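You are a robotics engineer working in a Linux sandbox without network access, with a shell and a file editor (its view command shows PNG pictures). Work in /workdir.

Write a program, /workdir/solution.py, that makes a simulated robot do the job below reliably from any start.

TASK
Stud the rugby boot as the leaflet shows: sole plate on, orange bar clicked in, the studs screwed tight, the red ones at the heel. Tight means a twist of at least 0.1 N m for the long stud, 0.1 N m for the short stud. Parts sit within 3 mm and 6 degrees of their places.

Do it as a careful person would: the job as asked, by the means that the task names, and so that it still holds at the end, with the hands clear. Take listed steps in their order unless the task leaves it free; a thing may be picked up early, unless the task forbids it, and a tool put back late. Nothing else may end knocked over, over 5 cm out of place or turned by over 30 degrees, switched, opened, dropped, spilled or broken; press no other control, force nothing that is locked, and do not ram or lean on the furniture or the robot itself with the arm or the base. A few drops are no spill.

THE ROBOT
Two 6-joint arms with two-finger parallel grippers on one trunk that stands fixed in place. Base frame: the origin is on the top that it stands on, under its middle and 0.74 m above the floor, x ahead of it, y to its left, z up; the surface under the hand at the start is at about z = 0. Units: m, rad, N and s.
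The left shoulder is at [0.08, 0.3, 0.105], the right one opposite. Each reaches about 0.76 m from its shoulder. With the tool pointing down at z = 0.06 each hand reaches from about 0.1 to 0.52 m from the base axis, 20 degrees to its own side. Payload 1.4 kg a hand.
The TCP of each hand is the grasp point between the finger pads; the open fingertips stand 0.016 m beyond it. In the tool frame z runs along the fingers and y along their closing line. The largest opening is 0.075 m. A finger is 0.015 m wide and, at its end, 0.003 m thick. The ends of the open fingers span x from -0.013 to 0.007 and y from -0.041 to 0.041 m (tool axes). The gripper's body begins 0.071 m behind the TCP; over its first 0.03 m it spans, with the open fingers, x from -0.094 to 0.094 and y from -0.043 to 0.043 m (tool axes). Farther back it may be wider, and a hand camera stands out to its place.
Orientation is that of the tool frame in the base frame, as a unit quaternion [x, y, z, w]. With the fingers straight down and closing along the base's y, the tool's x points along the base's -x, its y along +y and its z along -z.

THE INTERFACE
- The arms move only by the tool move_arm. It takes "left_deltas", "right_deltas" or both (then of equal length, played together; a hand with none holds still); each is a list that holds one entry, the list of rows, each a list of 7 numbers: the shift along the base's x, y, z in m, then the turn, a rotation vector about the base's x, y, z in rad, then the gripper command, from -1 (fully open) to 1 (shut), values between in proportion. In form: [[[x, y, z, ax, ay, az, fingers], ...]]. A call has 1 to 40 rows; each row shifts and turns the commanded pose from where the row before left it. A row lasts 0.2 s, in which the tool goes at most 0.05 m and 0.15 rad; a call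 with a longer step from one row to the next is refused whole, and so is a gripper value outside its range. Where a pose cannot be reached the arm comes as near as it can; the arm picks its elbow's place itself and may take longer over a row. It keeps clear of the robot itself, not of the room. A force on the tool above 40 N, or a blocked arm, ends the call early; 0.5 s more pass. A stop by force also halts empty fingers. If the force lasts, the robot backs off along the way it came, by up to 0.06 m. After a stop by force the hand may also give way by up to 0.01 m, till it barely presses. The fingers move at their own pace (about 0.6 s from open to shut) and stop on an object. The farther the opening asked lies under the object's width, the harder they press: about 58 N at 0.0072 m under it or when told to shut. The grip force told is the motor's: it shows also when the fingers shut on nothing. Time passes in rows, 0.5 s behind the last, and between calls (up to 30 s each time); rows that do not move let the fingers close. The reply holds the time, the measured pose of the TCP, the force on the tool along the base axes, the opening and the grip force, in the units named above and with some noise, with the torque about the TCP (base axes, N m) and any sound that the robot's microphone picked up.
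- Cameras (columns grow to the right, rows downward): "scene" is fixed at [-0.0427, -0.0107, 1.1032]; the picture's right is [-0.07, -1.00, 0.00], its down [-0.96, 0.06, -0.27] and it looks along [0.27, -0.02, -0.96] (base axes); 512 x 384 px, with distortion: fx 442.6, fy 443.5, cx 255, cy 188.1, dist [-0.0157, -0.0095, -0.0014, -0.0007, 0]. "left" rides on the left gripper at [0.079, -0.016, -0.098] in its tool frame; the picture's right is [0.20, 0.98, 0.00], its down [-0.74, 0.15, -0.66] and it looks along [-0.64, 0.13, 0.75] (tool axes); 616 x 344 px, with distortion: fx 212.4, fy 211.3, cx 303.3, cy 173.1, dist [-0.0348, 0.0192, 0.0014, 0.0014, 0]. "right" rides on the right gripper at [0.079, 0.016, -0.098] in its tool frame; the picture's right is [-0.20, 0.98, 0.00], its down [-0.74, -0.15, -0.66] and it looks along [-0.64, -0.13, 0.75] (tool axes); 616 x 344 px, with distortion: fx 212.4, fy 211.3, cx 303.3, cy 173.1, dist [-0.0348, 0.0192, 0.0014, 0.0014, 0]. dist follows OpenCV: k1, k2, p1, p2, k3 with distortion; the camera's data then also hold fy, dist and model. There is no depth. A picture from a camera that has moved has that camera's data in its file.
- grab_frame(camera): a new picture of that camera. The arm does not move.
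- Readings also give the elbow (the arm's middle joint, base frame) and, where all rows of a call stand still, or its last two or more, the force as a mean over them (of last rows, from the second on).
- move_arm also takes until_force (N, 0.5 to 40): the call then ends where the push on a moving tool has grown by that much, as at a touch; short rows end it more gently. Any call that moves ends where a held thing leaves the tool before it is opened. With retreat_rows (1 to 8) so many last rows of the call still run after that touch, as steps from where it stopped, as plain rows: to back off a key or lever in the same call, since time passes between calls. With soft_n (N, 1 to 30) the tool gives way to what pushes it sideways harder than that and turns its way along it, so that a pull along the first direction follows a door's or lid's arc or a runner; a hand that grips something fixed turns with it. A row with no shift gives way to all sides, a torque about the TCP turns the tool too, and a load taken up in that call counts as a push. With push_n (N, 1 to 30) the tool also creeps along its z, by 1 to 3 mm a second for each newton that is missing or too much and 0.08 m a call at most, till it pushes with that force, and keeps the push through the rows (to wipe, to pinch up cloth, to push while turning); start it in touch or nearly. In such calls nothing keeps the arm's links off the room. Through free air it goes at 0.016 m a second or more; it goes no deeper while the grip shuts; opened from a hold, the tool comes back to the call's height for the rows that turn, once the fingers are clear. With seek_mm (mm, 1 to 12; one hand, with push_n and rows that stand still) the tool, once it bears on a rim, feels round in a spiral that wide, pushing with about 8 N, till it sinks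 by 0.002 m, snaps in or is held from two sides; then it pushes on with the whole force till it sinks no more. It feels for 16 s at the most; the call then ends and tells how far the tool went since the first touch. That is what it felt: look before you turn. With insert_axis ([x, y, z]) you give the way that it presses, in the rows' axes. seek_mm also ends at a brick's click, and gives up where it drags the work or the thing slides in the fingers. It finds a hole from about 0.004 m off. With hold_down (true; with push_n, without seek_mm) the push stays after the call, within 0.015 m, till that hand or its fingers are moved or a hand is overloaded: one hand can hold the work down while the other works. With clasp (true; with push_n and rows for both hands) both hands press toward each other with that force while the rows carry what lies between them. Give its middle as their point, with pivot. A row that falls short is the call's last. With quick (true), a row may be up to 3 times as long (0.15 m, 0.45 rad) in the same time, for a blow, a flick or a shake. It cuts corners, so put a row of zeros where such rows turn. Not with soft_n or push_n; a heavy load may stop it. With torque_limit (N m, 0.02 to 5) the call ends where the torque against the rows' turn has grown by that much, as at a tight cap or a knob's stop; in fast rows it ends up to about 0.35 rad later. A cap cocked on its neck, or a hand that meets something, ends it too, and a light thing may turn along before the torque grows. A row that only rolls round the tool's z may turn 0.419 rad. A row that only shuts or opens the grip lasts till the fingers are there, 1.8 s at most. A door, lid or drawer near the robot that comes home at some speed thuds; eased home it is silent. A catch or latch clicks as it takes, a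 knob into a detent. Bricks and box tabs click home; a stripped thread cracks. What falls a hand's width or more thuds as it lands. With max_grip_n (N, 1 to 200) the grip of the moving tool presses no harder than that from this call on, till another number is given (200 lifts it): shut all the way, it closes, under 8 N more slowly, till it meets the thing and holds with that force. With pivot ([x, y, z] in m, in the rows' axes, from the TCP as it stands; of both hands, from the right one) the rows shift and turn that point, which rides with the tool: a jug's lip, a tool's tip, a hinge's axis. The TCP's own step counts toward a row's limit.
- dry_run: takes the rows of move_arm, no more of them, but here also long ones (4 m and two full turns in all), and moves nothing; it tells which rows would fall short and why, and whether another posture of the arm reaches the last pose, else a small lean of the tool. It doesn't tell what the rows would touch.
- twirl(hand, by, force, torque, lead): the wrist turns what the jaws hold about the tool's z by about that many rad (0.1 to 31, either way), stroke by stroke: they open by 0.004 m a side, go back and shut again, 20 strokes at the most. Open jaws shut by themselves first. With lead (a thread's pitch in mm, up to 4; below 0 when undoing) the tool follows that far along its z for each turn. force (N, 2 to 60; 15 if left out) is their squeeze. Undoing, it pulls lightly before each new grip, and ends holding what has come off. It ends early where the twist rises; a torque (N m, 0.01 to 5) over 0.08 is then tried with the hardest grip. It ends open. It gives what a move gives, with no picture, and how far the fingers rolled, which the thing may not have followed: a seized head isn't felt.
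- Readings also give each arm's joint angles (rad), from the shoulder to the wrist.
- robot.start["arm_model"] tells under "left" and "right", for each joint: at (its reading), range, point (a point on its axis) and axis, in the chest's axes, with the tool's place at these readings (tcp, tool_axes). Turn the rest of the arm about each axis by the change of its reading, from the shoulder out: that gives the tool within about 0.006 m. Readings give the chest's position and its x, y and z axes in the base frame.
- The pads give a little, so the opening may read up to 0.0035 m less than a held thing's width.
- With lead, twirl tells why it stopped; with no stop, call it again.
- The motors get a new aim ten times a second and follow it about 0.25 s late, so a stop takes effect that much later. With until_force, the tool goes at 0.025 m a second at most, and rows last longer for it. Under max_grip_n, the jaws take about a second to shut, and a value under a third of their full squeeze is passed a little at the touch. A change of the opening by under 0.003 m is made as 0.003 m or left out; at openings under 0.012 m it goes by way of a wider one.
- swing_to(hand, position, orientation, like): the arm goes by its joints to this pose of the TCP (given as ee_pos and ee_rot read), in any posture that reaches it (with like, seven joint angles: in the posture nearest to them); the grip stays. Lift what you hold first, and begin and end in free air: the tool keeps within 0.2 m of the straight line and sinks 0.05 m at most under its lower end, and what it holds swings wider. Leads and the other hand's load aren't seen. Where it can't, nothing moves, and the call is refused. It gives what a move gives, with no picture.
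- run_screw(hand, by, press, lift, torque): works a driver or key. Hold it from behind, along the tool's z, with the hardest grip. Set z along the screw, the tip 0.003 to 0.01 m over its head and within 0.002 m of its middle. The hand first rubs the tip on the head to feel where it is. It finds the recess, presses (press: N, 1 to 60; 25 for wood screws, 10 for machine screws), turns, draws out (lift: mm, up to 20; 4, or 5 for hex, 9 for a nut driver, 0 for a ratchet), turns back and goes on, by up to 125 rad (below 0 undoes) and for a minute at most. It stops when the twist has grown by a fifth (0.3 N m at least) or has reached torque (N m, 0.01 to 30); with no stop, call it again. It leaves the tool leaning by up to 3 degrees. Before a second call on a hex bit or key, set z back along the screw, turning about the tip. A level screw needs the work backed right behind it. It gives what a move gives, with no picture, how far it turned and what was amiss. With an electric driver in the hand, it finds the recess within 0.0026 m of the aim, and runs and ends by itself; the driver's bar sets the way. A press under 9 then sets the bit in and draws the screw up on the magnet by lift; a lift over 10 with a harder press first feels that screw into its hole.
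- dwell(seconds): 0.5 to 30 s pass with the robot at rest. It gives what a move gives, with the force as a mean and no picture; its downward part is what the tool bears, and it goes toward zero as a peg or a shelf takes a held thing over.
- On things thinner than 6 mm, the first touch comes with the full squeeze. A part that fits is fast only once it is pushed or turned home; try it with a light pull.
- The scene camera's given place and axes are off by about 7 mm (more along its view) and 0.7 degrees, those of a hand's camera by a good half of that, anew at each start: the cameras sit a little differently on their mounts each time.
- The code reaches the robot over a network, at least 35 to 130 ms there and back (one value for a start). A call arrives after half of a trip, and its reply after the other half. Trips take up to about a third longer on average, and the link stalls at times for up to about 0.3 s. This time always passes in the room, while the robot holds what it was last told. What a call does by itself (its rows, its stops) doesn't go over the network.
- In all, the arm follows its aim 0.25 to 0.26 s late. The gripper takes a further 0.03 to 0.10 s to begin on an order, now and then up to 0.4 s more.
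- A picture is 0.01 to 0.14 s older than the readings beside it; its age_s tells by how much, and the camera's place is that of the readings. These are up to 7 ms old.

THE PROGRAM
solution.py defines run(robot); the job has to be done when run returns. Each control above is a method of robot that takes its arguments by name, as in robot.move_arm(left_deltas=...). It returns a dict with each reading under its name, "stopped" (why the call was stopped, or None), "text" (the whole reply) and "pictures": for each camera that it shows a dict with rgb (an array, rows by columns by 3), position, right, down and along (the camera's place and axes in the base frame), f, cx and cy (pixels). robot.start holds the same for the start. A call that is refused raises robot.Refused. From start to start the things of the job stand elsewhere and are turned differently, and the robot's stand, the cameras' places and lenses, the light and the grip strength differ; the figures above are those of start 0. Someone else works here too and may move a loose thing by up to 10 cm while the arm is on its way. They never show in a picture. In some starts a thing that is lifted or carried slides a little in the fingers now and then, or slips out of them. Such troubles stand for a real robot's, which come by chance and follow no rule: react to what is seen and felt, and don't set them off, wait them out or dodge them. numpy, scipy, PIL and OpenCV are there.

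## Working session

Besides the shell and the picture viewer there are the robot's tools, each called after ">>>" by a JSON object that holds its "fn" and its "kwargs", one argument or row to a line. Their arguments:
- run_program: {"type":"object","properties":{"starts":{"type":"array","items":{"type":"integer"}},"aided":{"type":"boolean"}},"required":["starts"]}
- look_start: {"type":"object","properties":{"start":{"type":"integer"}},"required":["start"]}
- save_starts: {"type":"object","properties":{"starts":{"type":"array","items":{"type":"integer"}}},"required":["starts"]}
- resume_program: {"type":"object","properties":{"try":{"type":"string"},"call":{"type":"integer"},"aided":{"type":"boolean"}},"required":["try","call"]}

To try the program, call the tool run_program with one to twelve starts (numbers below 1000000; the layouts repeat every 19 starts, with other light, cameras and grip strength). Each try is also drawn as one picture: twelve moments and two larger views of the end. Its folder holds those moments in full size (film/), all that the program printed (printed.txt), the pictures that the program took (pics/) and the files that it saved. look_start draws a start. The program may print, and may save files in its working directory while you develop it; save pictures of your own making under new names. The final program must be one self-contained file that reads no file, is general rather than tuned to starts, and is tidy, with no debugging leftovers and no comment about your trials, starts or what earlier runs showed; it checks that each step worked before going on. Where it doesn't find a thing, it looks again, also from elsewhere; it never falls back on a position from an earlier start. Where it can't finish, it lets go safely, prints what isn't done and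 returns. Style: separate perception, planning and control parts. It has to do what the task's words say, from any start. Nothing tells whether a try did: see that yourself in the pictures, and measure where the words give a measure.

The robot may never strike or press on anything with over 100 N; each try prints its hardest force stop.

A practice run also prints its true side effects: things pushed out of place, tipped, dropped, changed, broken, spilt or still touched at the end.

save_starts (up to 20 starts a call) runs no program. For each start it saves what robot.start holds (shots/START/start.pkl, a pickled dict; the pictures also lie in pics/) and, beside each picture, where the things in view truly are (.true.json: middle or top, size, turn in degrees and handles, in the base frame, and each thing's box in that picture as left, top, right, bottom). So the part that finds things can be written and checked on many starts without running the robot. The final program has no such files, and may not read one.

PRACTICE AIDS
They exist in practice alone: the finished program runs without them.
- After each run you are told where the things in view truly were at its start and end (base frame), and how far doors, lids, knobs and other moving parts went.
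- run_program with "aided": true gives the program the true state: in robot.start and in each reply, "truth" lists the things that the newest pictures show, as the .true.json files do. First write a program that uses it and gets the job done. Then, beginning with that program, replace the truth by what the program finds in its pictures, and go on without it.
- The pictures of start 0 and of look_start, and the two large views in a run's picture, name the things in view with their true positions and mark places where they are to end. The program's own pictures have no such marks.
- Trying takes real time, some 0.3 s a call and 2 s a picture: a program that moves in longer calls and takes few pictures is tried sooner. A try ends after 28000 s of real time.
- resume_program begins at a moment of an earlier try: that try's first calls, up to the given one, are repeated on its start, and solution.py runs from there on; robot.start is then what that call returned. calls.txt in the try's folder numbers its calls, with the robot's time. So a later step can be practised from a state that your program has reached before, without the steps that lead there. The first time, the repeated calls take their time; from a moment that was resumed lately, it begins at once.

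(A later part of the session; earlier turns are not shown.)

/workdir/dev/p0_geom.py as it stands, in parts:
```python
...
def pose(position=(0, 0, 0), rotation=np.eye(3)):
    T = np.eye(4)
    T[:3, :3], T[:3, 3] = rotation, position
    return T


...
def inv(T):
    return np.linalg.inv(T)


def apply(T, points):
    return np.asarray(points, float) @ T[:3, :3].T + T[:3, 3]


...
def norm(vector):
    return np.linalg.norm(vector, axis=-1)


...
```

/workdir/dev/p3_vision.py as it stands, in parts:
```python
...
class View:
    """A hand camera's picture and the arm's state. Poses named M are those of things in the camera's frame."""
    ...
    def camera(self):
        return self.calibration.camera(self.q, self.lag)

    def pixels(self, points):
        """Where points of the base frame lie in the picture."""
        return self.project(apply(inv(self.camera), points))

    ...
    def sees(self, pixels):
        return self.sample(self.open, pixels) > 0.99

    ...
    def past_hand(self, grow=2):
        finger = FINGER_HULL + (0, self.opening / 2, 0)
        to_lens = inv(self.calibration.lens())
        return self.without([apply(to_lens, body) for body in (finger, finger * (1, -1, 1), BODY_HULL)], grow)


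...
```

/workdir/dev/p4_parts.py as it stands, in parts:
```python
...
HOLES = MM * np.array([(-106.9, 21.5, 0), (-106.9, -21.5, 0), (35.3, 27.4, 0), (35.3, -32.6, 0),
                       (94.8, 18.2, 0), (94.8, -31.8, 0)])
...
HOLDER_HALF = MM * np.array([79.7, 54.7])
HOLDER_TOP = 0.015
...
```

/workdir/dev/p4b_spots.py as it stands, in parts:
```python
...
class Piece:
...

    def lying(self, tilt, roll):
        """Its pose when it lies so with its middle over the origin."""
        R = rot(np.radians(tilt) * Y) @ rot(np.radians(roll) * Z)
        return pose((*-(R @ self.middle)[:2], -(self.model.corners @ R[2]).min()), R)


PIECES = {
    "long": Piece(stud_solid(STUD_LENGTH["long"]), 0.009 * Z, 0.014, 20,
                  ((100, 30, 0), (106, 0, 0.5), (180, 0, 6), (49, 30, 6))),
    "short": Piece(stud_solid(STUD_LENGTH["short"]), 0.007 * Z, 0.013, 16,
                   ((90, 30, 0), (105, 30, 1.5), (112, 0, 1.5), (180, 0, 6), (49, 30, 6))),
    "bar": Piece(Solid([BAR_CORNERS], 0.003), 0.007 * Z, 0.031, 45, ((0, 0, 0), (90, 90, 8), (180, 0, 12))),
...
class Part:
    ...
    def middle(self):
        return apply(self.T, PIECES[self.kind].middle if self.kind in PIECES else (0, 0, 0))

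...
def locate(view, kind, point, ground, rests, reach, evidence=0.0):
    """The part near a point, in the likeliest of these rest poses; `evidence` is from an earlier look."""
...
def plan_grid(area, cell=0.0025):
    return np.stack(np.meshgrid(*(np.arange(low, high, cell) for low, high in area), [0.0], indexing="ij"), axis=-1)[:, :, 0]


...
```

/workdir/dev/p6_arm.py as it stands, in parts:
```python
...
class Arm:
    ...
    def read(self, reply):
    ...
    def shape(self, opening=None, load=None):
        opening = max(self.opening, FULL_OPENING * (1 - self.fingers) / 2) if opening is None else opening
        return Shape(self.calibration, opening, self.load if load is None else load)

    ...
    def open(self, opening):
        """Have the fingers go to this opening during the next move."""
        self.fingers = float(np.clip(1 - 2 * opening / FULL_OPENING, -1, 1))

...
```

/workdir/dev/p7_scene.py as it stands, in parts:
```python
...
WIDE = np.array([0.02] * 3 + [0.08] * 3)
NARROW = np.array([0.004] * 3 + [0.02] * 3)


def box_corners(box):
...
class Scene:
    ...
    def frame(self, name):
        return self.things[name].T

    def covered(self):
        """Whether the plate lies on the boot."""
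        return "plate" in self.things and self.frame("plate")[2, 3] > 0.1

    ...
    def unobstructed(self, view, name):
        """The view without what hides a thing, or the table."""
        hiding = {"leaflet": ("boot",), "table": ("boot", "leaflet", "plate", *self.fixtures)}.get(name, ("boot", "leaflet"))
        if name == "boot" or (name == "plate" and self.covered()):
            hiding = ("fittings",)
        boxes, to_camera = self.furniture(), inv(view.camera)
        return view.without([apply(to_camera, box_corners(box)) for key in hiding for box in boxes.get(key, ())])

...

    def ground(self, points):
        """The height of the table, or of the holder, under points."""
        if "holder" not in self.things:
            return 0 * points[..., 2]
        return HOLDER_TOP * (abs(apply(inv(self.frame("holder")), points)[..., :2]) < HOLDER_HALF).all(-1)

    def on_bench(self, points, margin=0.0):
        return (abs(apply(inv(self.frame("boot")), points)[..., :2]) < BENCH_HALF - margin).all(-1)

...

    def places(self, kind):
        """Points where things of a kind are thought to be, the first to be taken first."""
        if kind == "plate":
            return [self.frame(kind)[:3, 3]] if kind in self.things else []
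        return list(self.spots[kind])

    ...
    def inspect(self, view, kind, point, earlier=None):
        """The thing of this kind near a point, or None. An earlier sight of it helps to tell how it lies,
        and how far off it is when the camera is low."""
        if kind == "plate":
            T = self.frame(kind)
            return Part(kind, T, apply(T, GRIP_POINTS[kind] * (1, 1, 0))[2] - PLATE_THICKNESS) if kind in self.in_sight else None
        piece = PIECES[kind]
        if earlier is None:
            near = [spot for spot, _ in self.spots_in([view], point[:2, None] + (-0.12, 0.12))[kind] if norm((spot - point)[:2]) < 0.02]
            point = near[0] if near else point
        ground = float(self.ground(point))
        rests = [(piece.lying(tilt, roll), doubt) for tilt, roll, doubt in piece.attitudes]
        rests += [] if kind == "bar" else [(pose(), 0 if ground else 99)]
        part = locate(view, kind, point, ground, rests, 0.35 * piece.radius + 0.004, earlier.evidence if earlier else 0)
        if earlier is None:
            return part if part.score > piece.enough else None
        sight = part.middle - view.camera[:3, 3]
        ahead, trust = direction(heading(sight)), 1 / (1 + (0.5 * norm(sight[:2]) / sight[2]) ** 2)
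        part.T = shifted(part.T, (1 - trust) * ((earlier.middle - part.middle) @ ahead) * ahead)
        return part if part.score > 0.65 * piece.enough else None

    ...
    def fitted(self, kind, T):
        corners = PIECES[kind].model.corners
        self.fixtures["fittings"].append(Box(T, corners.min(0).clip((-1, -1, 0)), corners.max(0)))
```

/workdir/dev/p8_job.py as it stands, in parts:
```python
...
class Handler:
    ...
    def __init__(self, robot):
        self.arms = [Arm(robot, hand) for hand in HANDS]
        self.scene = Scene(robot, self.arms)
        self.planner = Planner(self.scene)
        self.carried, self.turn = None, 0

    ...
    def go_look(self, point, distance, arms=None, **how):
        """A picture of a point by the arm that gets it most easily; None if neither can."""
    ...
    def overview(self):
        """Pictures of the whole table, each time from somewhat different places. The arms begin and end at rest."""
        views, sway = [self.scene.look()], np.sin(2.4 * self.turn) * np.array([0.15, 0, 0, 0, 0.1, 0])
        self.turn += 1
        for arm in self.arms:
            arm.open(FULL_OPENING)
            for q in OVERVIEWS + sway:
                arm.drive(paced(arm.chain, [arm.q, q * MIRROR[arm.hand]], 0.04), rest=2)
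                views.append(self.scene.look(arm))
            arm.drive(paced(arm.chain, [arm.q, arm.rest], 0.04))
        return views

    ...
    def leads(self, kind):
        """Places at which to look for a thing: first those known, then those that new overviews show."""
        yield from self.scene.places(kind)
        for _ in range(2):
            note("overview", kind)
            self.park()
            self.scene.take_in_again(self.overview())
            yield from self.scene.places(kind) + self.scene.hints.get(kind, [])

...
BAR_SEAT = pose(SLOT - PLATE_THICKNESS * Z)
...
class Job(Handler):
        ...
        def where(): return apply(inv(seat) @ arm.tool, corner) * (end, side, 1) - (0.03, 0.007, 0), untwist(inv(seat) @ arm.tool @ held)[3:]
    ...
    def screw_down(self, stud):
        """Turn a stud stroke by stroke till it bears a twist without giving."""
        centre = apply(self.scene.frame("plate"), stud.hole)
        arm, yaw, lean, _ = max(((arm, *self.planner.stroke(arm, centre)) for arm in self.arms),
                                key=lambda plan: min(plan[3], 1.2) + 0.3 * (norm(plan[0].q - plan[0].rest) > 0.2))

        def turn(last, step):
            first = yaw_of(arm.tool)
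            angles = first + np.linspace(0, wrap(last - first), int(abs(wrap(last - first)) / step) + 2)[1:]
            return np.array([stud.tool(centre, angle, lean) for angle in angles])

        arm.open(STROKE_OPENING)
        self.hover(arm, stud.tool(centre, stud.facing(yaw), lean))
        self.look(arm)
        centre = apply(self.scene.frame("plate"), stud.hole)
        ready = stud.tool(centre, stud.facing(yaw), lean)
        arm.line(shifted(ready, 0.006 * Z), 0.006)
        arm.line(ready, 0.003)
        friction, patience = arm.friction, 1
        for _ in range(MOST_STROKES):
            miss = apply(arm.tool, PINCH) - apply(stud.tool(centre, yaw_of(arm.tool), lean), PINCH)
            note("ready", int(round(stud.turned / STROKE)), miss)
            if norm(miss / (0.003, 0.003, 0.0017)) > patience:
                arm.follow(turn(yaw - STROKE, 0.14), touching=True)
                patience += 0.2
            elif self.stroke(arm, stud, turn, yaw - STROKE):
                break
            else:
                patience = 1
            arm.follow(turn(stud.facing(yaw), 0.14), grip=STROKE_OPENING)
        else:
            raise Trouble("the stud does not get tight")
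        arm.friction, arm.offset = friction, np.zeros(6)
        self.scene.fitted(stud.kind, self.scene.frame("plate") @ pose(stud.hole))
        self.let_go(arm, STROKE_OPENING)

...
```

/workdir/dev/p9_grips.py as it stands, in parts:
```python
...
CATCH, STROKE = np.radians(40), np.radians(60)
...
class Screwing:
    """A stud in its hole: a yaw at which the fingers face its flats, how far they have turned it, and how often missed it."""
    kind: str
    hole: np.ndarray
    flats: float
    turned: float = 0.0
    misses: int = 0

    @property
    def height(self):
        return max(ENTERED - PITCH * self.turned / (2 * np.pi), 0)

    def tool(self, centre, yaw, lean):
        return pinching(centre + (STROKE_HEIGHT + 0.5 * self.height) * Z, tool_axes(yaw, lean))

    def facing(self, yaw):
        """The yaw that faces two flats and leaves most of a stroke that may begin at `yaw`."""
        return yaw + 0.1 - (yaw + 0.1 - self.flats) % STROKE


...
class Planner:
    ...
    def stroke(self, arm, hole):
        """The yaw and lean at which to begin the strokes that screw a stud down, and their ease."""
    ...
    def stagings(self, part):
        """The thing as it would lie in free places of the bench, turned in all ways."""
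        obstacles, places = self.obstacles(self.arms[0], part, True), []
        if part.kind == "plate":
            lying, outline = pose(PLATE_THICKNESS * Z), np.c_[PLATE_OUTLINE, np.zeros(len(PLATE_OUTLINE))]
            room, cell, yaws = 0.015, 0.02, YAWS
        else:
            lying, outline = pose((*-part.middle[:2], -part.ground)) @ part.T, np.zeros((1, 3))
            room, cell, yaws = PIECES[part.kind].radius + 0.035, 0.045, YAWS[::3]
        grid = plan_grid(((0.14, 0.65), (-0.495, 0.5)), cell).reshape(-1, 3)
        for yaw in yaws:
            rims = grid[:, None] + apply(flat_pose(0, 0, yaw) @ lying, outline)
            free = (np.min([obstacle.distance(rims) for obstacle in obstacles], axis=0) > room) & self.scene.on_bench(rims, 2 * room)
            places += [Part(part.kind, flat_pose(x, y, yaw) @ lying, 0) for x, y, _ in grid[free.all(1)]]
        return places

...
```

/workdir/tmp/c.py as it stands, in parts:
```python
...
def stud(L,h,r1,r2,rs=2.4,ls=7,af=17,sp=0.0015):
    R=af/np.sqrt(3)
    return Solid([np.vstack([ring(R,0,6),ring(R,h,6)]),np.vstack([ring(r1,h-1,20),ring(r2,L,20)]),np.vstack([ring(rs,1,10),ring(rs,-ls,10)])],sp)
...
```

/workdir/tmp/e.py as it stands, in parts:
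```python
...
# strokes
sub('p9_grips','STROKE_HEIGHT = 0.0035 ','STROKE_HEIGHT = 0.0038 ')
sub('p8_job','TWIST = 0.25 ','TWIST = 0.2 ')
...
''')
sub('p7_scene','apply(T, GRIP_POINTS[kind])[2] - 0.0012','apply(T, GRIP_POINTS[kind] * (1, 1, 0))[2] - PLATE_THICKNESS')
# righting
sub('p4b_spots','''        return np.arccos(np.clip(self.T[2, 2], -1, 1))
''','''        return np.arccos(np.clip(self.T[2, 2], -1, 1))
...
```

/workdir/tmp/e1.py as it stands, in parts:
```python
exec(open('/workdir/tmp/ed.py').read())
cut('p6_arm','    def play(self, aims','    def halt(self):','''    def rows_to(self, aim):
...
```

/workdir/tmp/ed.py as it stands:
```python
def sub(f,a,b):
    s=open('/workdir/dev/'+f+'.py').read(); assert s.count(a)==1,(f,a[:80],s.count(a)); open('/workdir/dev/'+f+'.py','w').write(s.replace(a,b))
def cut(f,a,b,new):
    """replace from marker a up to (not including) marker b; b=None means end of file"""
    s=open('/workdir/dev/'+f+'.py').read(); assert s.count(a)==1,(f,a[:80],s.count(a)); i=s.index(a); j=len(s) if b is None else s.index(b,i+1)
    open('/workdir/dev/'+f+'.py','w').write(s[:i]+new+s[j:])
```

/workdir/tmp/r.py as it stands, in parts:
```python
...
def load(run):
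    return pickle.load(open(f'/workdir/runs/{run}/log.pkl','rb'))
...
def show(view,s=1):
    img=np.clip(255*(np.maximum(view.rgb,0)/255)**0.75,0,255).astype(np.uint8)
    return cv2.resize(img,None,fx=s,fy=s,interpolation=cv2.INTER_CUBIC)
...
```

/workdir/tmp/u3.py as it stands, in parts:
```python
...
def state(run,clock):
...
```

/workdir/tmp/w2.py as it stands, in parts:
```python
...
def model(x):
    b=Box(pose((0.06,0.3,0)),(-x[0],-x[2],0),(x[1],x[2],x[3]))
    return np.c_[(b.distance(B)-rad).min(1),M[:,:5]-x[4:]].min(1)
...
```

>>> {"fn": "run_program", "kwargs": {
  "starts": [95,98,100,102,104,105,106,108,109,111],
  "aided": true
}}

```text
start 95: the program ran to its end; ended at 1541 s after 643 calls; force stops 0; side effects: none; picture: runs/044_start95/film.png
truly, at the start (base frame, m): sole plate middle [0.509, 0.336, 0.015], turned -9.0 degrees; torsion bar middle [0.256, 0.108, 0.007], turned 61.0 degrees; long stud middle [0.43, -0.173, 0.009], turned 2.0 degrees; long stud middle [0.293, -0.332, 0.022], turned -90.0 degrees; short stud middle [0.428, -0.287, 0.009], turned 61.0 degrees; short stud middle [0.482, -0.372, 0.009], turned -43.0 degrees; stud holder middle [0.32, -0.28, 0.008], turned -90.0 degrees; sole plate rest middle [0.51, 0.34, 0.006], turned -9.0 degrees; leaflet middle [0.616, -0.069, 0.133], turned -104.0 degrees
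truly, at the end (base frame, m): sole plate middle [0.367, 0.0, 0.14], turned -90.0 degrees; torsion bar middle [0.369, 0.037, 0.145], turned 90.0 degrees; long stud middle [0.348, 0.105, 0.155], turned -31.0 degrees; long stud middle [0.391, 0.105, 0.155], turned -161.0 degrees; short stud middle [0.388, -0.097, 0.153], turned 9.0 degrees; short stud middle [0.397, -0.037, 0.153], turned 171.0 degrees; short stud middle [0.423, -0.135, 0.01], turned -108.0 degrees; short stud middle [0.337, -0.037, 0.153], turned -160.0 degrees; stud holder middle [0.32, -0.28, 0.008], turned -90.0 degrees; sole plate rest middle [0.51, 0.34, 0.006], turned -9.0 degrees
Stopped: there is no way to grip the grey stud. Not done: screw a grey stud tight in hole 6

start 98: the program ran to its end; ended at 1292 s after 593 calls; force stops 0; side effects: none; picture: runs/044_start98/film.png
truly, at the start (base frame, m): sole plate middle [0.325, 0.363, 0.015], turned -4.0 degrees; long stud middle [0.41, -0.227, 0.022], turned -98.0 degrees; long stud middle [0.223, -0.198, 0.009], turned 78.0 degrees; short stud middle [0.117, 0.033, 0.009], turned -153.0 degrees; short stud middle [0.224, -0.136, 0.009], turned -124.0 degrees; short stud middle [0.402, -0.279, 0.02], turned -98.0 degrees; short stud middle [0.394, -0.33, 0.02], turned -98.0 degrees; stud holder middle [0.375, -0.275, 0.008], turned -98.0 degrees; sole plate rest middle [0.325, 0.366, 0.006], turned -4.0 degrees; leaflet middle [0.674, 0.044, 0.133], turned -93.0 degrees
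truly, at the end (base frame, m): sole plate middle [0.367, 0.05, 0.14], turned -90.0 degrees; torsion bar middle [0.369, 0.087, 0.145], turned 91.0 degrees; long stud middle [0.348, 0.155, 0.155], turned 59.0 degrees; long stud middle [0.391, 0.155, 0.155], turned 177.0 degrees; short stud middle [0.338, -0.047, 0.153], turned 170.0 degrees; short stud middle [0.397, 0.013, 0.153], turned 169.0 degrees; short stud middle [0.337, 0.013, 0.153], turned 170.0 degrees; short stud middle [0.388, -0.047, 0.153], turned -168.0 degrees; sole plate rest middle [0.325, 0.366, 0.006], turned -4.0 degrees; stud holder middle [0.377, -0.279, 0.008], turned -98.0 degrees
The boot is studded.

start 100: the program ran to its end; ended at 1573 s after 717 calls; force stops 0; side effects: none; picture: runs/044_start100/film.png
truly, at the start (base frame, m): sole plate middle [0.411, 0.406, 0.015], turned -26.0 degrees; torsion bar middle [0.279, 0.244, 0.007], turned -178.0 degrees; long stud middle [0.343, -0.141, 0.009], turned 94.0 degrees; long stud middle [0.13, -0.232, 0.009], turned 115.0 degrees; short stud middle [0.206, -0.162, 0.02], turned -116.0 degrees; short stud middle [0.183, -0.208, 0.02], turned -116.0 degrees; short stud middle [0.394, -0.296, 0.009], turned 180.0 degrees; short stud middle [0.439, -0.31, 0.009], turned 39.0 degrees; sole plate rest middle [0.413, 0.41, 0.006], turned -26.0 degrees; stud holder middle [0.207, -0.22, 0.008], turned -116.0 degrees; leaflet middle [0.555, -0.02, 0.133], turned -101.0 degrees
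truly, at the end (base frame, m): sole plate middle [0.317, 0.05, 0.14], turned -90.0 degrees; torsion bar middle [0.319, 0.087, 0.145], turned 91.0 degrees; long stud middle [0.341, 0.155, 0.155], turned 141.0 degrees; long stud middle [0.298, 0.155, 0.155], turned 20.0 degrees; short stud middle [0.287, 0.013, 0.153], turned -149.0 degrees; short stud middle [0.347, 0.013, 0.153], turned -109.0 degrees; short stud middle [0.288, -0.047, 0.153], turned 63.0 degrees; short stud middle [0.338, -0.047, 0.153], turned -162.0 degrees; sole plate rest middle [0.413, 0.41, 0.006], turned -26.0 degrees; stud holder middle [0.212, -0.221, 0.008], turned -116.0 degrees
The boot is studded.

start 102: the program ran to its end; ended at 1277 s after 617 calls; force stops 0; side effects: none; picture: runs/044_start102/film.png
truly, at the start (base frame, m): sole plate middle [0.512, 0.452, 0.015], turned -15.0 degrees; torsion bar middle [0.382, 0.372, 0.007], turned 158.0 degrees; long stud middle [0.226, 0.018, 0.022], turned -135.0 degrees; long stud middle [0.168, -0.101, 0.009], turned 126.0 degrees; short stud middle [0.221, 0.143, 0.009], turned 73.0 degrees; short stud middle [0.167, 0.106, 0.009], turned -176.0 degrees; short stud middle [0.259, -0.049, 0.009], turned -148.0 degrees; short stud middle [0.156, -0.221, 0.009], turned -43.0 degrees; sole plate rest middle [0.513, 0.456, 0.006], turned -15.0 degrees; leaflet middle [0.551, -0.039, 0.133], turned -138.0 degrees; stud holder middle [0.169, 0.0, 0.008], turned -135.0 degrees
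truly, at the end (base frame, m): sole plate middle [0.401, 0.165, 0.14], turned -135.0 degrees; torsion bar middle [0.428, 0.19, 0.145], turned -134.0 degrees; long stud middle [0.493, 0.222, 0.155], turned -29.0 degrees; long stud middle [0.462, 0.252, 0.155], turned 177.0 degrees; short stud middle [0.396, 0.117, 0.153], turned 159.0 degrees; short stud middle [0.312, 0.117, 0.153], turned 133.0 degrees; short stud middle [0.348, 0.082, 0.153], turned -149.0 degrees; short stud middle [0.354, 0.16, 0.153], turned 113.0 degrees; sole plate rest middle [0.513, 0.456, 0.006], turned -15.0 degrees
The boot is studded.

start 104: the program ran to its end; ended at 1025 s after 474 calls; force stops 0; side effects: none; picture: runs/044_start104/film.png
truly, at the start (base frame, m): sole plate middle [0.291, 0.404, 0.015], turned -7.0 degrees; torsion bar middle [0.319, 0.226, 0.007], turned 96.0 degrees; long stud middle [0.541, -0.187, 0.009], turned -54.0 degrees; long stud middle [0.205, -0.254, 0.009], turned 99.0 degrees; short stud middle [0.227, -0.069, 0.009], turned -124.0 degrees; short stud middle [0.293, -0.23, 0.02], turned -90.0 degrees; short stud middle [0.347, -0.23, 0.02], turned -90.0 degrees; short stud middle [0.452, -0.301, 0.009], turned 2.0 degrees; stud holder middle [0.32, -0.23, 0.008], turned -90.0 degrees; sole plate rest middle [0.291, 0.407, 0.006], turned -7.0 degrees; leaflet middle [0.728, 0.129, 0.133], turned -92.0 degrees
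truly, at the end (base frame, m): 
Stopped: the sole plate has not dropped over the inserts. Not done: put the sole plate on; click the orange bar in; screw a red stud tight in hole 1; screw a red stud tight in hole 2; screw a grey stud tight in hole 3; screw a grey stud tight in hole 4; screw a grey stud tight in hole 5; screw a grey stud tight in hole 6

start 105: the program ran to its end; ended at 1870 s after 803 calls; force stops 0; side effects: none; picture: runs/044_start105/film.png
truly, at the start (base frame, m): sole plate middle [0.418, 0.365, 0.015], turned 28.0 degrees; torsion bar middle [0.189, 0.168, 0.007], turned -121.0 degrees; long stud middle [0.252, -0.069, 0.009], turned 122.0 degrees; long stud middle [0.415, -0.436, 0.009], turned 85.0 degrees; short stud middle [0.2, -0.111, 0.009], turned -66.0 degrees; short stud middle [0.347, -0.28, 0.02], turned -90.0 degrees; short stud middle [0.494, -0.345, 0.009], turned 71.0 degrees; sole plate rest middle [0.417, 0.368, 0.006], turned 28.0 degrees; stud holder middle [0.32, -0.28, 0.008], turned -90.0 degrees; leaflet middle [0.651, -0.037, 0.133], turned -78.0 degrees
truly, at the end (base frame, m): sole plate middle [0.367, 0.0, 0.14], turned -90.0 degrees; torsion bar middle [0.369, 0.037, 0.145], turned -89.0 degrees; long stud middle [0.348, 0.105, 0.155], turned -177.0 degrees; long stud middle [0.391, 0.105, 0.155], turned -33.0 degrees; short stud middle [0.312, -0.086, 0.012], turned 121.0 degrees; short stud middle [0.397, -0.037, 0.153], turned 165.0 degrees; short stud middle [0.451, -0.262, 0.012], turned -56.0 degrees; short stud middle [0.337, -0.037, 0.153], turned -100.0 degrees; sole plate rest middle [0.417, 0.373, 0.006], turned 26.0 degrees; stud holder middle [0.319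, -0.282, 0.008], turned -90.0 degrees
Stopped: there is no way to grip the grey stud. Not done: screw a grey stud tight in hole 5; screw a grey stud tight in hole 6

start 106: the program ran to its end; ended at 1605 s after 702 calls; force stops 0; side effects: none; picture: runs/044_start106/film.png
truly, at the start (base frame, m): sole plate middle [0.256, 0.443, 0.015], turned -21.0 degrees; torsion bar middle [0.294, 0.235, 0.007], turned -121.0 degrees; long stud middle [0.42, -0.092, 0.009], turned 114.0 degrees; long stud middle [0.364, -0.164, 0.009], turned 84.0 degrees; short stud middle [0.233, -0.088, 0.02], turned -124.0 degrees; short stud middle [0.204, -0.131, 0.02], turned -124.0 degrees; short stud middle [0.537, -0.064, 0.009], turned -59.0 degrees; short stud middle [0.473, -0.236, 0.009], turned 115.0 degrees; sole plate rest middle [0.257, 0.446, 0.006], turned -21.0 degrees; stud holder middle [0.226, -0.146, 0.008], turned -124.0 degrees; leaflet middle [0.708, -0.008, 0.133], turned -82.0 degrees
truly, at the end (base frame, m): sole plate middle [0.367, 0.1, 0.14], turned -90.0 degrees; torsion bar middle [0.369, 0.137, 0.145], turned -90.0 degrees; long stud middle [0.348, 0.205, 0.155], turned 50.0 degrees; long stud middle [0.391, 0.205, 0.155], turned -69.0 degrees; short stud middle [0.409, 0.013, 0.151], turned -26.0 degrees; short stud middle [0.397, 0.063, 0.153], turned -69.0 degrees; short stud middle [0.372, 0.003, 0.151], turned -53.0 degrees; short stud middle [0.337, 0.063, 0.152], turned -13.0 degrees; sole plate rest middle [0.257, 0.446, 0.006], turned -21.0 degrees; stud holder middle [0.226, -0.146, 0.008], turned -123.0 degrees
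Stopped: no grey stud is in sight. Not done: screw a grey stud tight in hole 5; screw a grey stud tight in hole 6

start 108: the program ran to its end; ended at 895 s after 442 calls; force stops 0; side effects: none; picture: runs/044_start108/film.png
truly, at the start (base frame, m): sole plate middle [0.471, 0.344, 0.015], turned 13.0 degrees; torsion bar middle [0.429, 0.222, 0.007], turned 162.0 degrees; long stud middle [0.421, -0.171, 0.009], turned 179.0 degrees; long stud middle [0.21, -0.265, 0.009], turned 72.0 degrees; short stud middle [0.248, -0.104, 0.009], turned -170.0 degrees; short stud middle [0.13, -0.151, 0.009], turned 109.0 degrees; short stud middle [0.409, -0.274, 0.009], turned 143.0 degrees; short stud middle [0.413, -0.381, 0.009], turned -174.0 degrees; stud holder middle [0.32, -0.28, 0.008], turned -90.0 degrees; sole plate rest middle [0.471, 0.347, 0.006], turned 13.0 degrees; leaflet middle [0.602, -0.118, 0.133], turned -77.0 degrees
truly, at the end (base frame, m): sole plate middle [0.367, 0.0, 0.14], turned -90.0 degrees; torsion bar middle [0.369, 0.037, 0.145], turned 90.0 degrees; long stud middle [0.391, 0.105, 0.155], turned 142.0 degrees; long stud middle [0.348, 0.105, 0.155], turned -179.0 degrees; short stud middle [0.337, -0.037, 0.153], turned 171.0 degrees; short stud middle [0.397, -0.037, 0.153], turned 169.0 degrees; short stud middle [0.388, -0.097, 0.153], turned 54.0 degrees; short stud middle [0.338, -0.097, 0.153], turned 47.0 degrees; stud holder middle [0.32, -0.28, 0.008], turned -90.0 degrees; sole plate rest middle [0.471, 0.347, 0.006], turned 14.0 degrees
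The boot is studded.

start 109: the program ran to its end; ended at 1314 s after 622 calls; force stops 0; side effects: none; picture: runs/044_start109/film.png
truly, at the start (base frame, m): sole plate middle [0.408, 0.268, 0.015], turned 23.0 degrees; torsion bar middle [0.15, 0.08, 0.007], turned -60.0 degrees; long stud middle [0.463, -0.284, 0.009], turned -174.0 degrees; long stud middle [0.289, -0.428, 0.022], turned -81.0 degrees; short stud middle [0.238, -0.238, 0.009], turned -180.0 degrees; short stud middle [0.281, -0.376, 0.02], turned -81.0 degrees; short stud middle [0.399, -0.355, 0.009], turned 7.0 degrees; short stud middle [0.506, -0.363, 0.009], turned -31.0 degrees; sole plate rest middle [0.407, 0.271, 0.006], turned 23.0 degrees; stud holder middle [0.307, -0.373, 0.008], turned -81.0 degrees; leaflet middle [0.666, -0.163, 0.133], turned -88.0 degrees
truly, at the end (base frame, m): sole plate middle [0.367, -0.1, 0.14], turned -90.0 degrees; torsion bar middle [0.369, -0.063, 0.145], turned 89.0 degrees; long stud middle [0.348, 0.005, 0.155], turned 106.0 degrees; long stud middle [0.391, 0.005, 0.155], turned -129.0 degrees; short stud middle [0.388, -0.197, 0.153], turned -169.0 degrees; short stud middle [0.397, -0.137, 0.153], turned -10.0 degrees; short stud middle [0.337, -0.137, 0.153], turned 162.0 degrees; short stud middle [0.338, -0.197, 0.152], turned 130.0 degrees; stud holder middle [0.307, -0.372, 0.008], turned -81.0 degrees; sole plate rest middle [0.407, 0.272, 0.006], turned 24.0 degrees
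The boot is studded.

start 111: the program ran to its end; ended at 1148 s after 529 calls; force stops 0; side effects: none; picture: runs/044_start111/film.png
truly, at the start (base frame, m): sole plate middle [0.389, 0.276, 0.015], turned -19.0 degrees; torsion bar middle [0.192, -0.034, 0.007], turned -91.0 degrees; long stud middle [0.461, -0.176, 0.009], turned 25.0 degrees; long stud middle [0.155, -0.373, 0.009], turned -63.0 degrees; short stud middle [0.191, -0.146, 0.009], turned 12.0 degrees; short stud middle [0.256, -0.294, 0.01], turned 124.0 degrees; short stud middle [0.524, -0.318, 0.009], turned -65.0 degrees; short stud middle [0.343, -0.457, 0.009], turned 55.0 degrees; sole plate rest middle [0.39, 0.279, 0.006], turned -19.0 degrees; stud holder middle [0.32, -0.33, 0.008], turned -90.0 degrees; leaflet middle [0.649, -0.064, 0.133], turned -97.0 degrees
truly, at the end (base frame, m): sole plate middle [0.367, -0.05, 0.14], turned -90.0 degrees; torsion bar middle [0.369, -0.013, 0.145], turned 90.0 degrees; long stud middle [0.391, 0.055, 0.155], turned -102.0 degrees; long stud middle [0.348, 0.055, 0.155], turned -179.0 degrees; short stud middle [0.388, -0.147, 0.153], turned 164.0 degrees; short stud middle [0.118, -0.353, 0.009], turned -59.0 degrees; short stud middle [0.337, -0.087, 0.153], turned -150.0 degrees; short stud middle [0.397, -0.087, 0.153], turned 153.0 degrees; stud holder middle [0.32, -0.33, 0.008], turned -90.0 degrees; sole plate rest middle [0.39, 0.279, 0.006], turned -19.0 degrees
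Stopped: there is no way to grip the grey stud. Not done: screw a grey stud tight in hole 6
```

```bash
cd /workdir; cat > tmp/dr.py <<'E'
import pickle,sys,glob,numpy as np
NAME={'long':'long stud','short':'short stud','bar':'torsion bar','plate':'sole plate'}
for d in sorted(glob.glob(f'/workdir/runs/{sys.argv[1]}*')):
    L=pickle.load(open(d+'/log.pkl','rb')); out=''
    for k,e in L[1:]:
        if k!='note': continue
        t=e['tag']
        if t=='dropped': out+=f" D{e['a'][0][0]}{e['clock']:.0f}"
        if t=='plan':
            p,m=e['a']; tilt=np.degrees(np.arccos(min(p['T'][2,2],1))); tr=min([x for x in e['truth'] if x['name']==NAME[p['kind']]],key=lambda x:np.linalg.norm(np.array(x['centre'])-p['middle']),default=None)
            odd=tr and (abs(tr['tilt']-tilt)>12 or np.linalg.norm(np.array(tr['centre'])-p['middle'])>0.012)
            if m is None or odd or (p['kind']=='bar' and tilt>10) or tilt>120 or 20<tilt<70: out+=f" {p['kind'][0]}{tilt:.0f}"+(f"[true {tr['tilt']} {e['clock']:.0f}]" if odd else '')+('' if m else '!')
        if t=='trouble' and 'slipped' not in e['a'][0] and 'no way' not in e['a'][0]: out+=f" <{e['clock']:.0f} {e['a'][0][:32]}>"
        if t=='worse': out+=f" <<{e['a'][0][:25]}>>"
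    print(d[-3:],out[:700])
E
python tmp/dr.py 044
```

```text
100  Dp108 Db316 Db395 Db480 <586 the orange bar has not clicked i> Dl684 <712 the arm does not reach there> Dl790 Ds1138 Ds1172 s49[true 90 1185] Ds1210
102  Db180 b90 b90 Dl397 Dl439 Ds740 Ds773 Ds810 <868 the grey stud does not sit right> s90[true 106 1128] s49[true 90 1225]
104  p0[true 0 85] Dp108 p10[true 169 218] p11[true 169 235] p11[true 169 249] p10[true 169 263] <284 the sole plate does not sit righ> p11[true 169 307] p11[true 169 325] p12[true 169 398] p11[true 169 416] p9[true 169 486] p10[true 169 506] p10[true 169 520] p12[true 169 642] <717 the sole plate could not be take> p11[true 169 729] p11[true 169 746] <796 the sole plate has not dropped o> p2[true 180 808] p1[true 180 819] p1[true 180 825] p1[true 180 831] p1[true 180 837] p1[true 180 844] p1[true 180 850] p1[true 180 856] <896 the sole plate has not dropped o> p0[true 180 909] <952 the sole plate has not dropped o> p1[true 179 965] p0[true 179 976] <1016 the sole plate has not dropped o>
105  Dp112 Dl327 Dl414 s105[true 90 648] Ds666 Ds693 Ds725 s180[true 0 955] s90[true 0 961] s180[true 0 968] s90[true 0 973] s180[true 0 981] s90[true 0 987] s49[true 0 1018] s90[true 0 1027] <1169 no grey stud is in sight> <1286 no grey stud is in sight> <1405 no grey stud is in sight> <1522 no grey stud is in sight> <1639 no grey stud is in sight> <1755 no grey stud is in sight> s180!
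106  Db142 Db228 Dl370 Dl402 Ds669 Ds705 Ds740 <1035 no grey stud is in sight> <1130 no grey stud is in sight> <1225 no grey stud is in sight> <1320 no grey stud is in sight> <1414 no grey stud is in sight> <1510 no grey stud is in sight> <1605 no grey stud is in sight>
108  Db141 Db219 Ds540 Ds577 Ds614
109  Db177 b89 Db287 Db378 b90 Dl588 Dl615 Ds931 Ds959 Ds993
111  Db146 b90 b90 Dl358 Dl387 Ds639 Ds670 s49[true 112 680] Ds708 s105! s90[true 106 1033]! s105! s105! s90[true 106 1113]! s105!
t95  Dp108 Db238 b90 b90 Db373 Dl530 Dl564 s105[true 90 808] Ds829 Ds866 Ds1102 s180[true 57 1255]! s180[true 57 1296]! s180[true 57 1338]! s180[true 57 1379]! s180[true 57 1421]! s180[true 57 1462]! s180[true 57 1504]!
t98  Dp109 Db248 b90 b90[true 90 349] b0[true 0 376] Dl463 Dl543 Ds771 Ds802 Ds832
```

```bash
cd /workdir && python tmp/n.py 044_start104 | cut -c1-170 | head -40
```

```text
== 044_start104
85 plan: plate[279, 404, 17] y-7 t0 s0 L m1.49 25>25  || [291, 404, 15] y-7 t0
100 at part: plate[279, 404, 17] y-7 t0 s0 0.3 [-0.3,-0.3,-2.5]  || [291, 404, 15] y-7 t0
101 gripped: 14.5  || [291, 405, 15] y-4 t0
108 dropped: plate 12 [342.9,87.3,209.0]  || [442, 178, 11] y-81 t169
108 trouble: it slipped from the fingers  || [442, 178, 11] y-81 t169
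116 overview: plate  || [442, 178, 11] y-81 t169
164 overview: plate  || [442, 178, 11] y-81 t169
218 plan: plate[429, 173, 15] y-79 t10 s0 L m1.38 33>30  || [442, 178, 11] y-81 t169
231 gone: plate[429, 173, 15] y-79 t10 s0  || [442, 178, 11] y-81 t169
235 plan: plate[429, 173, 14] y-78 t11 s0 L m1.39 32>30  || [442, 178, 11] y-81 t169
244 gone: plate[429, 173, 14] y-78 t11 s0  || [442, 178, 11] y-81 t169
249 plan: plate[429, 173, 13] y-78 t11 s0 L m1.40 32>30  || [442, 178, 11] y-81 t169
257 gone: plate[429, 173, 13] y-78 t11 s0  || [442, 178, 11] y-81 t169
263 plan: plate[429, 173, 13] y-78 t10 s0 L m1.41 32>30  || [442, 178, 11] y-81 t169
276 at part: plate[429, 173, 12] y-78 t11 s0 0.7 [0.2,0.6,-1.3]  || [442, 178, 11] y-81 t169
277 gripped: 14.1  || [442, 178, 11] y-80 t169
284 in hand: plate T[-31.7, -13.4, 31.4][-150.0, 0.0, -0.0] None T[372.1, 90.1, 199.2][150.9, -0.2, -89.7] 0.5  || [372, 53, 184] y-92 t178
284 trouble: the sole plate does not sit right in the fingers  || [372, 53, 184] y-92 t178
307 plan: plate[429, 173, 14] y-78 t11 s0 L m1.40 32>30  || [442, 177, 11] y-80 t169
320 gone: plate[429, 173, 14] y-78 t11 s0  || [442, 177, 11] y-80 t169
325 plan: plate[429, 173, 13] y-78 t11 s0 L m1.41 31>30  || [442, 177, 11] y-80 t169
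334 gone: plate[429, 173, 13] y-78 t11 s0  || [442, 177, 11] y-80 t169
339 not there: plate [429.2,172.9,13.1]  || [442, 177, 11] y-80 t169
339 overview: plate  || [442, 177, 11] y-80 t169
398 plan: plate[429, 173, 14] y-78 t12 s0 L m1.40 32>30  || [442, 177, 11] y-80 t169
411 gone: plate[429, 173, 14] y-78 t12 s0  || [442, 177, 11] y-80 t169
416 plan: plate[429, 173, 14] y-78 t11 s0 L m1.41 32>30  || [442, 177, 11] y-80 t169
425 gone: plate[429, 173, 14] y-78 t11 s0  || [442, 177, 11] y-80 t169
429 not there: plate [428.8,172.8,13.6]  || [442, 177, 11] y-80 t169
429 overview: plate  || [442, 177, 11] y-80 t169
486 plan: plate[429, 173, 14] y-78 t9 s0 L m1.29 37>35  || [442, 177, 11] y-80 t169
500 gone: plate[429, 173, 14] y-78 t9 s0  || [442, 177, 11] y-80 t169
506 plan: plate[429, 173, 13] y-78 t10 s0 L m1.31 37>35  || [442, 177, 11] y-80 t169
514 gone: plate[429, 173, 13] y-78 t10 s0  || [442, 177, 11] y-80 t169
520 plan: plate[429, 173, 13] y-78 t10 s0 L m1.31 37>35  || [442, 177, 11] y-80 t169
529 gone: plate[429, 173, 13] y-78 t10 s0  || [442, 177, 11] y-80 t169
534 not there: plate [428.6,172.5,12.7]  || [442, 177, 11] y-80 t169
534 overview: plate  || [442, 177, 11] y-80 t169
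588 overview: plate  || [442, 177, 11] y-80 t169
```

```bash
cd /workdir && python tmp/n.py 044_start105 plan dropped gone "not there" overview gripped trouble | awk '$1>640 && $1<1180' | cut -c1-130; python - <<'E'
import pickle,numpy as np
L=pickle.load(open('/workdir/runs/044_start105/log.pkl','rb')); last=None
for k,e in L[1:]:
    if k=='note':
        h=e['things'].get('holder'); s=None if h is None else ((h[:3,3]*1000).round().astype(int).tolist(),round(np.degrees(np.arctan2(h[1,0],h[0,0]))))
        if last is None or s is None or abs(np.subtract(s[0],last[0])).max()>3: print(round(e['clock']),s); last=s
E
```

```text
648 plan: short[498, -339, 8] y72 t105 s22 R m0.28 20>20 ST [229, -3]  || [494, -345, 9] y71 t90
662 gripped: 16.3  || [495, -346, 10] y171 t90
666 dropped: short 2 [466.5,-199.4,148.7]  || [506, -319, 9] y7 t106
666 trouble: it slipped from the fingers  || [506, -319, 9] y7 t106
677 plan: short[348, -277, 22] y-34 t0 s25 R m1.34 30>30  || [347, -280, 20] y-90 t0
688 gripped: 15.8  || [348, -282, 20] y-81 t0
693 dropped: short 4 [408.8,-162.4,185.7]  || [391, -228, 12] y-60 t0
693 trouble: it slipped from the fingers  || [391, -228, 12] y-60 t0
705 plan: short[203, -111, 8] y-66 t90 s39 R m0.53 -25>65  || [200, -111, 9] y-66 t90
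718 gripped: 18.6  || [199, -110, 9] y-70 t91
725 dropped: short 12 [267.9,-66.9,154.7]  || [312, -86, 12] y121 t180
725 trouble: it slipped from the fingers  || [312, -86, 12] y121 t180
736 plan: short[157, -198, 9] y-120 t90 s33 R m0.45 15>15 ST [182, -181]  || [156, -198, 9] y-120 t90
755 gripped: 22.9  || [155, -200, 9] y-125 t90
772 plan: short[182, -179, 9] y90 t90 s36 R m0.97 -30>60  || [180, -183, 9] y91 t90
786 gripped: 18.4  || [178, -184, 9] y134 t90
811 overview: short  || [397, -37, 153] y165 t0
871 plan: short[510, -313, 8] y92 t105 s28 R m0.73 -30>75  || [506, -319, 9] y7 t106
886 gripped: 18.3  || [502, -319, 9] y7 t106
955 plan: short[393, -223, 10] y-46 t180 s22 R m0.45 40>-29 ST [227, -88]  || [391, -228, 12] y-60 t0
961 plan: short[399, -224, 9] y132 t90 s14 R m0.44 -10>-10 ST [455, -268]  || [391, -228, 12] y-60 t0
968 plan: short[393, -224, 10] y-170 t180 s24 R m0.45 40>-29 ST [227, -88]  || [391, -228, 12] y-60 t0
973 plan: short[399, -223, 9] y135 t90 s12 R m0.45 -15>-15 ST [456, -268]  || [391, -228, 12] y-60 t0
981 plan: short[393, -225, 10] y34 t180 s20 R m0.45 40>-29 ST [227, -88]  || [391, -228, 12] y-60 t0
987 plan: short[400, -224, 9] y134 t90 s16 R m0.44 -15>-15 ST [456, -268]  || [391, -228, 12] y-60 t0
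1002 gripped: 18.4  || [389, -229, 12] y-61 t0
1018 plan: short[458, -269, 11] y-131 t49 s16 R m0.65 20>20 ST [456, -267]  || [451, -275, 12] y68 t0
1027 plan: short[462, -267, 8] y36 t90 s15 R m0.48 20>20 ST [454, -265]  || [451, -275, 12] y68 t0
1040 gripped: 16.1  || [452, -276, 12] y63 t1
1055 not there: short [455.2,-267.6,8.6]  || [451, -262, 12] y-56 t0
1055 overview: short  || [451, -262, 12] y-56 t0
1112 not there: short [455.0,-260.0,12.0]  || [451, -262, 12] y-56 t0
1112 overview: short  || [451, -262, 12] y-56 t0
1169 not there: short [457.5,-260.0,12.0]  || [451, -262, 12] y-56 t0
1169 trouble: no grey stud is in sight  || [451, -262, 12] y-56 t0
1176 overview: short  || [451, -262, 12] y-56 t0
87 ([323, -277, 15], -90)
```

```bash
cd /workdir && grep -n "BULK" -A6 dev/p4_parts.py | head -24 && python - <<'E'
exec(open('/workdir/tmp/ed.py').read())
sub('p4b_spots','((100, 30, 0), (106, 0, 0.5), (180, 0, 6), (49, 30, 6))','((100, 30, 0), (106, 0, 0.5), (180, 0, 6), (49, 30, 6), (0, 0, 6))')
sub('p4b_spots','(112, 0, 1.5), (180, 0, 6), (49, 30, 6))','(112, 0, 1.5), (180, 0, 6), (49, 30, 6), (0, 0, 6))')
sub('p9_grips','''            lying, outline = pose((*-part.middle[:2], -part.ground)) @ part.T, np.zeros((1, 3))
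''','''            bottom = apply(part.T, PIECES[part.kind].model.corners)[:, 2].min()
            lying, outline = pose((*-part.middle[:2], -bottom)) @ part.T, np.zeros((1, 3))
''')
cut('p7_scene','    def ground(self, points):','    def on_bench(','''    def in_holder(self, points):
        if "holder" not in self.things:
            return np.zeros(points.shape[:-1], bool)
        return (abs(apply(inv(self.frame("holder")), points)[..., :2]) < HOLDER_HALF).all(-1) & (points[..., 2] < ALOFT)

    def ground(self, points):
        """The height of the table, the holder or the fitted plate under points."""
        return np.where(points[..., 2] > ALOFT, self.frame("boot")[2, 3], HOLDER_TOP * self.in_holder(points))

''')
sub('p7_scene','self.frame("plate")[2, 3] > 0.1','self.frame("plate")[2, 3] > ALOFT')
sub('p7_scene','''NARROW = np.array([0.004] * 3 + [0.02] * 3)
''','''NARROW = np.array([0.004] * 3 + [0.02] * 3)
ALOFT = 0.1          # what lies higher lies on the boot
''')
sub('p7_scene','''        ground = float(self.ground(point))
        rests = [(piece.lying(tilt, roll), doubt) for tilt, roll, doubt in piece.attitudes]
        rests += [] if kind == "bar" else [(pose(), 0 if ground else 99)]
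        part = locate(view, kind, point, ground, rests, 0.35 * piece.radius + 0.004, earlier.evidence if earlier else 0)
''','''        rests = piece.rests() + ([] if kind == "bar" else [(pose(), 0 if self.in_holder(point) else 99)])
        part = locate(view, kind, point, float(self.ground(point)), rests, piece.reach, earlier.evidence if earlier else 0)
''')
sub('p7_scene','''    def places(self, kind):''','''    def strays(self, view, kind):
        """The point, if any, where a small part has fallen onto the fitted plate."""
        piece, view, T = PIECES[kind], self.unobstructed(view, "plate"), self.frame("plate")
        points = apply(T, plan_grid(((-0.125, 0.125), (-0.036, 0.04)), 2 * piece.reach).reshape(-1, 3) + 0.01 * Z)
        parts = [locate(view, kind, point, T[2, 3], piece.rests()[:1], piece.reach) for point in points]
        best = max(parts, key=lambda part: part.score)
        return [best.middle] if best.score > piece.enough else []

    def places(self, kind):''')
sub('p4b_spots','''    def lying(self, tilt, roll):''','''    @property
    def reach(self):
        """How far round a point it is looked for."""
        return 0.35 * self.radius + 0.004

    def rests(self):
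        return [(self.lying(tilt, roll), doubt) for tilt, roll, doubt in self.attitudes]

    def lying(self, tilt, roll):''')
sub('p8_job','''        """Places at which to look for a thing: first those known, then those that new overviews show."""
''','''        """Places at which to look for a thing: on the boot after a slip, then those known, then those in new overviews."""
        slipped, self.slipped = self.slipped, False
        view = slipped and kind in PIECES and self.go_look(self.scene.frame("plate")[:3, 3], 0.17)
        if view:
            yield from self.scene.strays(view, kind)
''')
sub('p8_job','self.carried, self.turn = None, 0','self.carried, self.slipped, self.turn = None, False, 0')
sub('p8_job','''        self.turn += 1
        if self.carried and len(self.carried[1].arm.load):
''','''        self.turn += 1
        self.slipped = bool(self.carried) and not len(self.carried[1].arm.load)
        if self.carried and not self.slipped:
''')
sub('p8_job','''        friction, patience = arm.friction, 1
''','''        friction, patience, stalls = arm.friction, 1, 0
''')
sub('p8_job','''            elif self.stroke(arm, stud, turn, yaw - STROKE):
                break
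            else:
                patience = 1
''','''            else:
                tight = self.stroke(arm, stud, turn, yaw - STROKE)
                patience, stalls = 1, (stalls + 1) * tight
                if stalls > (0 if stud.height < 0.001 else 2):
                    break
''')
sub('p8_job','''        """Turn a stud stroke by stroke till it bears a twist without giving."""''','''        """Turn a stud stroke by stroke till it bears a twist without giving; three times over, if that comes early."""''')
E
cat > tmp/sy.py <<'E'
# strays on the plate, offline: views of the boot in a run
exec(open("/workdir/tmp/u3.py").read().split("\nif __name__")[0])
run=sys.argv[1]; L=load(run); vs=[e for k,e in L[1:] if k=='view' and e['hand'] and float(sys.argv[2])<e['clock']<float(sys.argv[3])]; n=0
for e in vs:
    job=state(run,e['clock']); sc=job.scene; arm={a.hand:a for a in job.arms}[e['hand']]; arm.calibration.values=e['values']
    v=View({**e['pic'],'rgb':cv2.imdecode(e['pic']['rgb'],1)},arm.calibration,e['q'],e['lag'],e['opening']).past_hand(); P=sc.frame('plate')
    way=P[:3,3]-v.camera[:3,3]
    if norm(way)>0.33 or way[2]>-0.08 or not v.sees(v.pixels(P[None,:3,3])).all(): continue
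    sc.fitted('bar',P@BAR_SEAT); loose=[]
    for t in e['truth']:
        c=np.array(t['centre'])
        if t['name'] in KN and t['name']!='torsion bar' and c[2]>0.1:
            if t['tilt']<10: sc.fitted(KN[t['name']],P@pose(HOLES[norm(apply(P,HOLES)-c).argmin()]+0.003*Z))
            else: loose.append((c*1000).round())
    t0=time.time(); out=''
    for kind in ('short','long'):
        old=PIECES[kind].enough; PIECES[kind].enough=-9; p=sc.strays(v,kind)[0]; PIECES[kind].enough=old
        out+=f" {kind} {(p*1000).round()} s{locate(sc.unobstructed(v,'plate'),kind,p,P[2,3],PIECES[kind].rests()[:1],0.003).score:.0f}"
    print(round(e['clock']),'d%.2f h%.2f'%(norm(way),-way[2]),out,loose,'%.0fs'%(time.time()-t0),flush=True); n+=1
    if n>=int(sys.argv[4]): break
E
python tmp/sy.py 044_start106 380 1200 9
```

```text
69:BULK = {
70-    "boot": [((-0.146, -0.046, -0.143), (-0.02, 0.04, -0.007)), ((-0.02, -0.055, -0.143), (0.11, 0.048, -0.007)),
71-             ((0.11, -0.046, -0.05), (0.142, 0.03, -0.007)), ((-0.139, -0.048, -0.143), (0.139, 0.048, -0.128))],
72-    "leaflet": [((-0.212, 0, -0.004), (0.212, 0.3, 0.002)), ((-0.212, 0, -0.1), (0.212, 0.25, 0))],
73-    "plate": [((-0.144, -0.035, -0.005), (-0.01, 0.035, 0)), ((-0.01, -0.053, -0.005), (0.14, 0.047, 0))],
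74-    "holder": [((*-HOLDER_HALF, -HOLDER_TOP), (*HOLDER_HALF, 0))],
75-}
780 d0.16 h0.11  short [410.  13. 151.] s33 long [410.  13. 150.] s25 [array([409.,  13., 151.]), array([372.,   3., 151.])] 21s
781 d0.15 h0.09  short [373.   0. 151.] s38 long [414.  10. 150.] s22 [array([409.,  13., 151.]), array([372.,   3., 151.])] 23s
```

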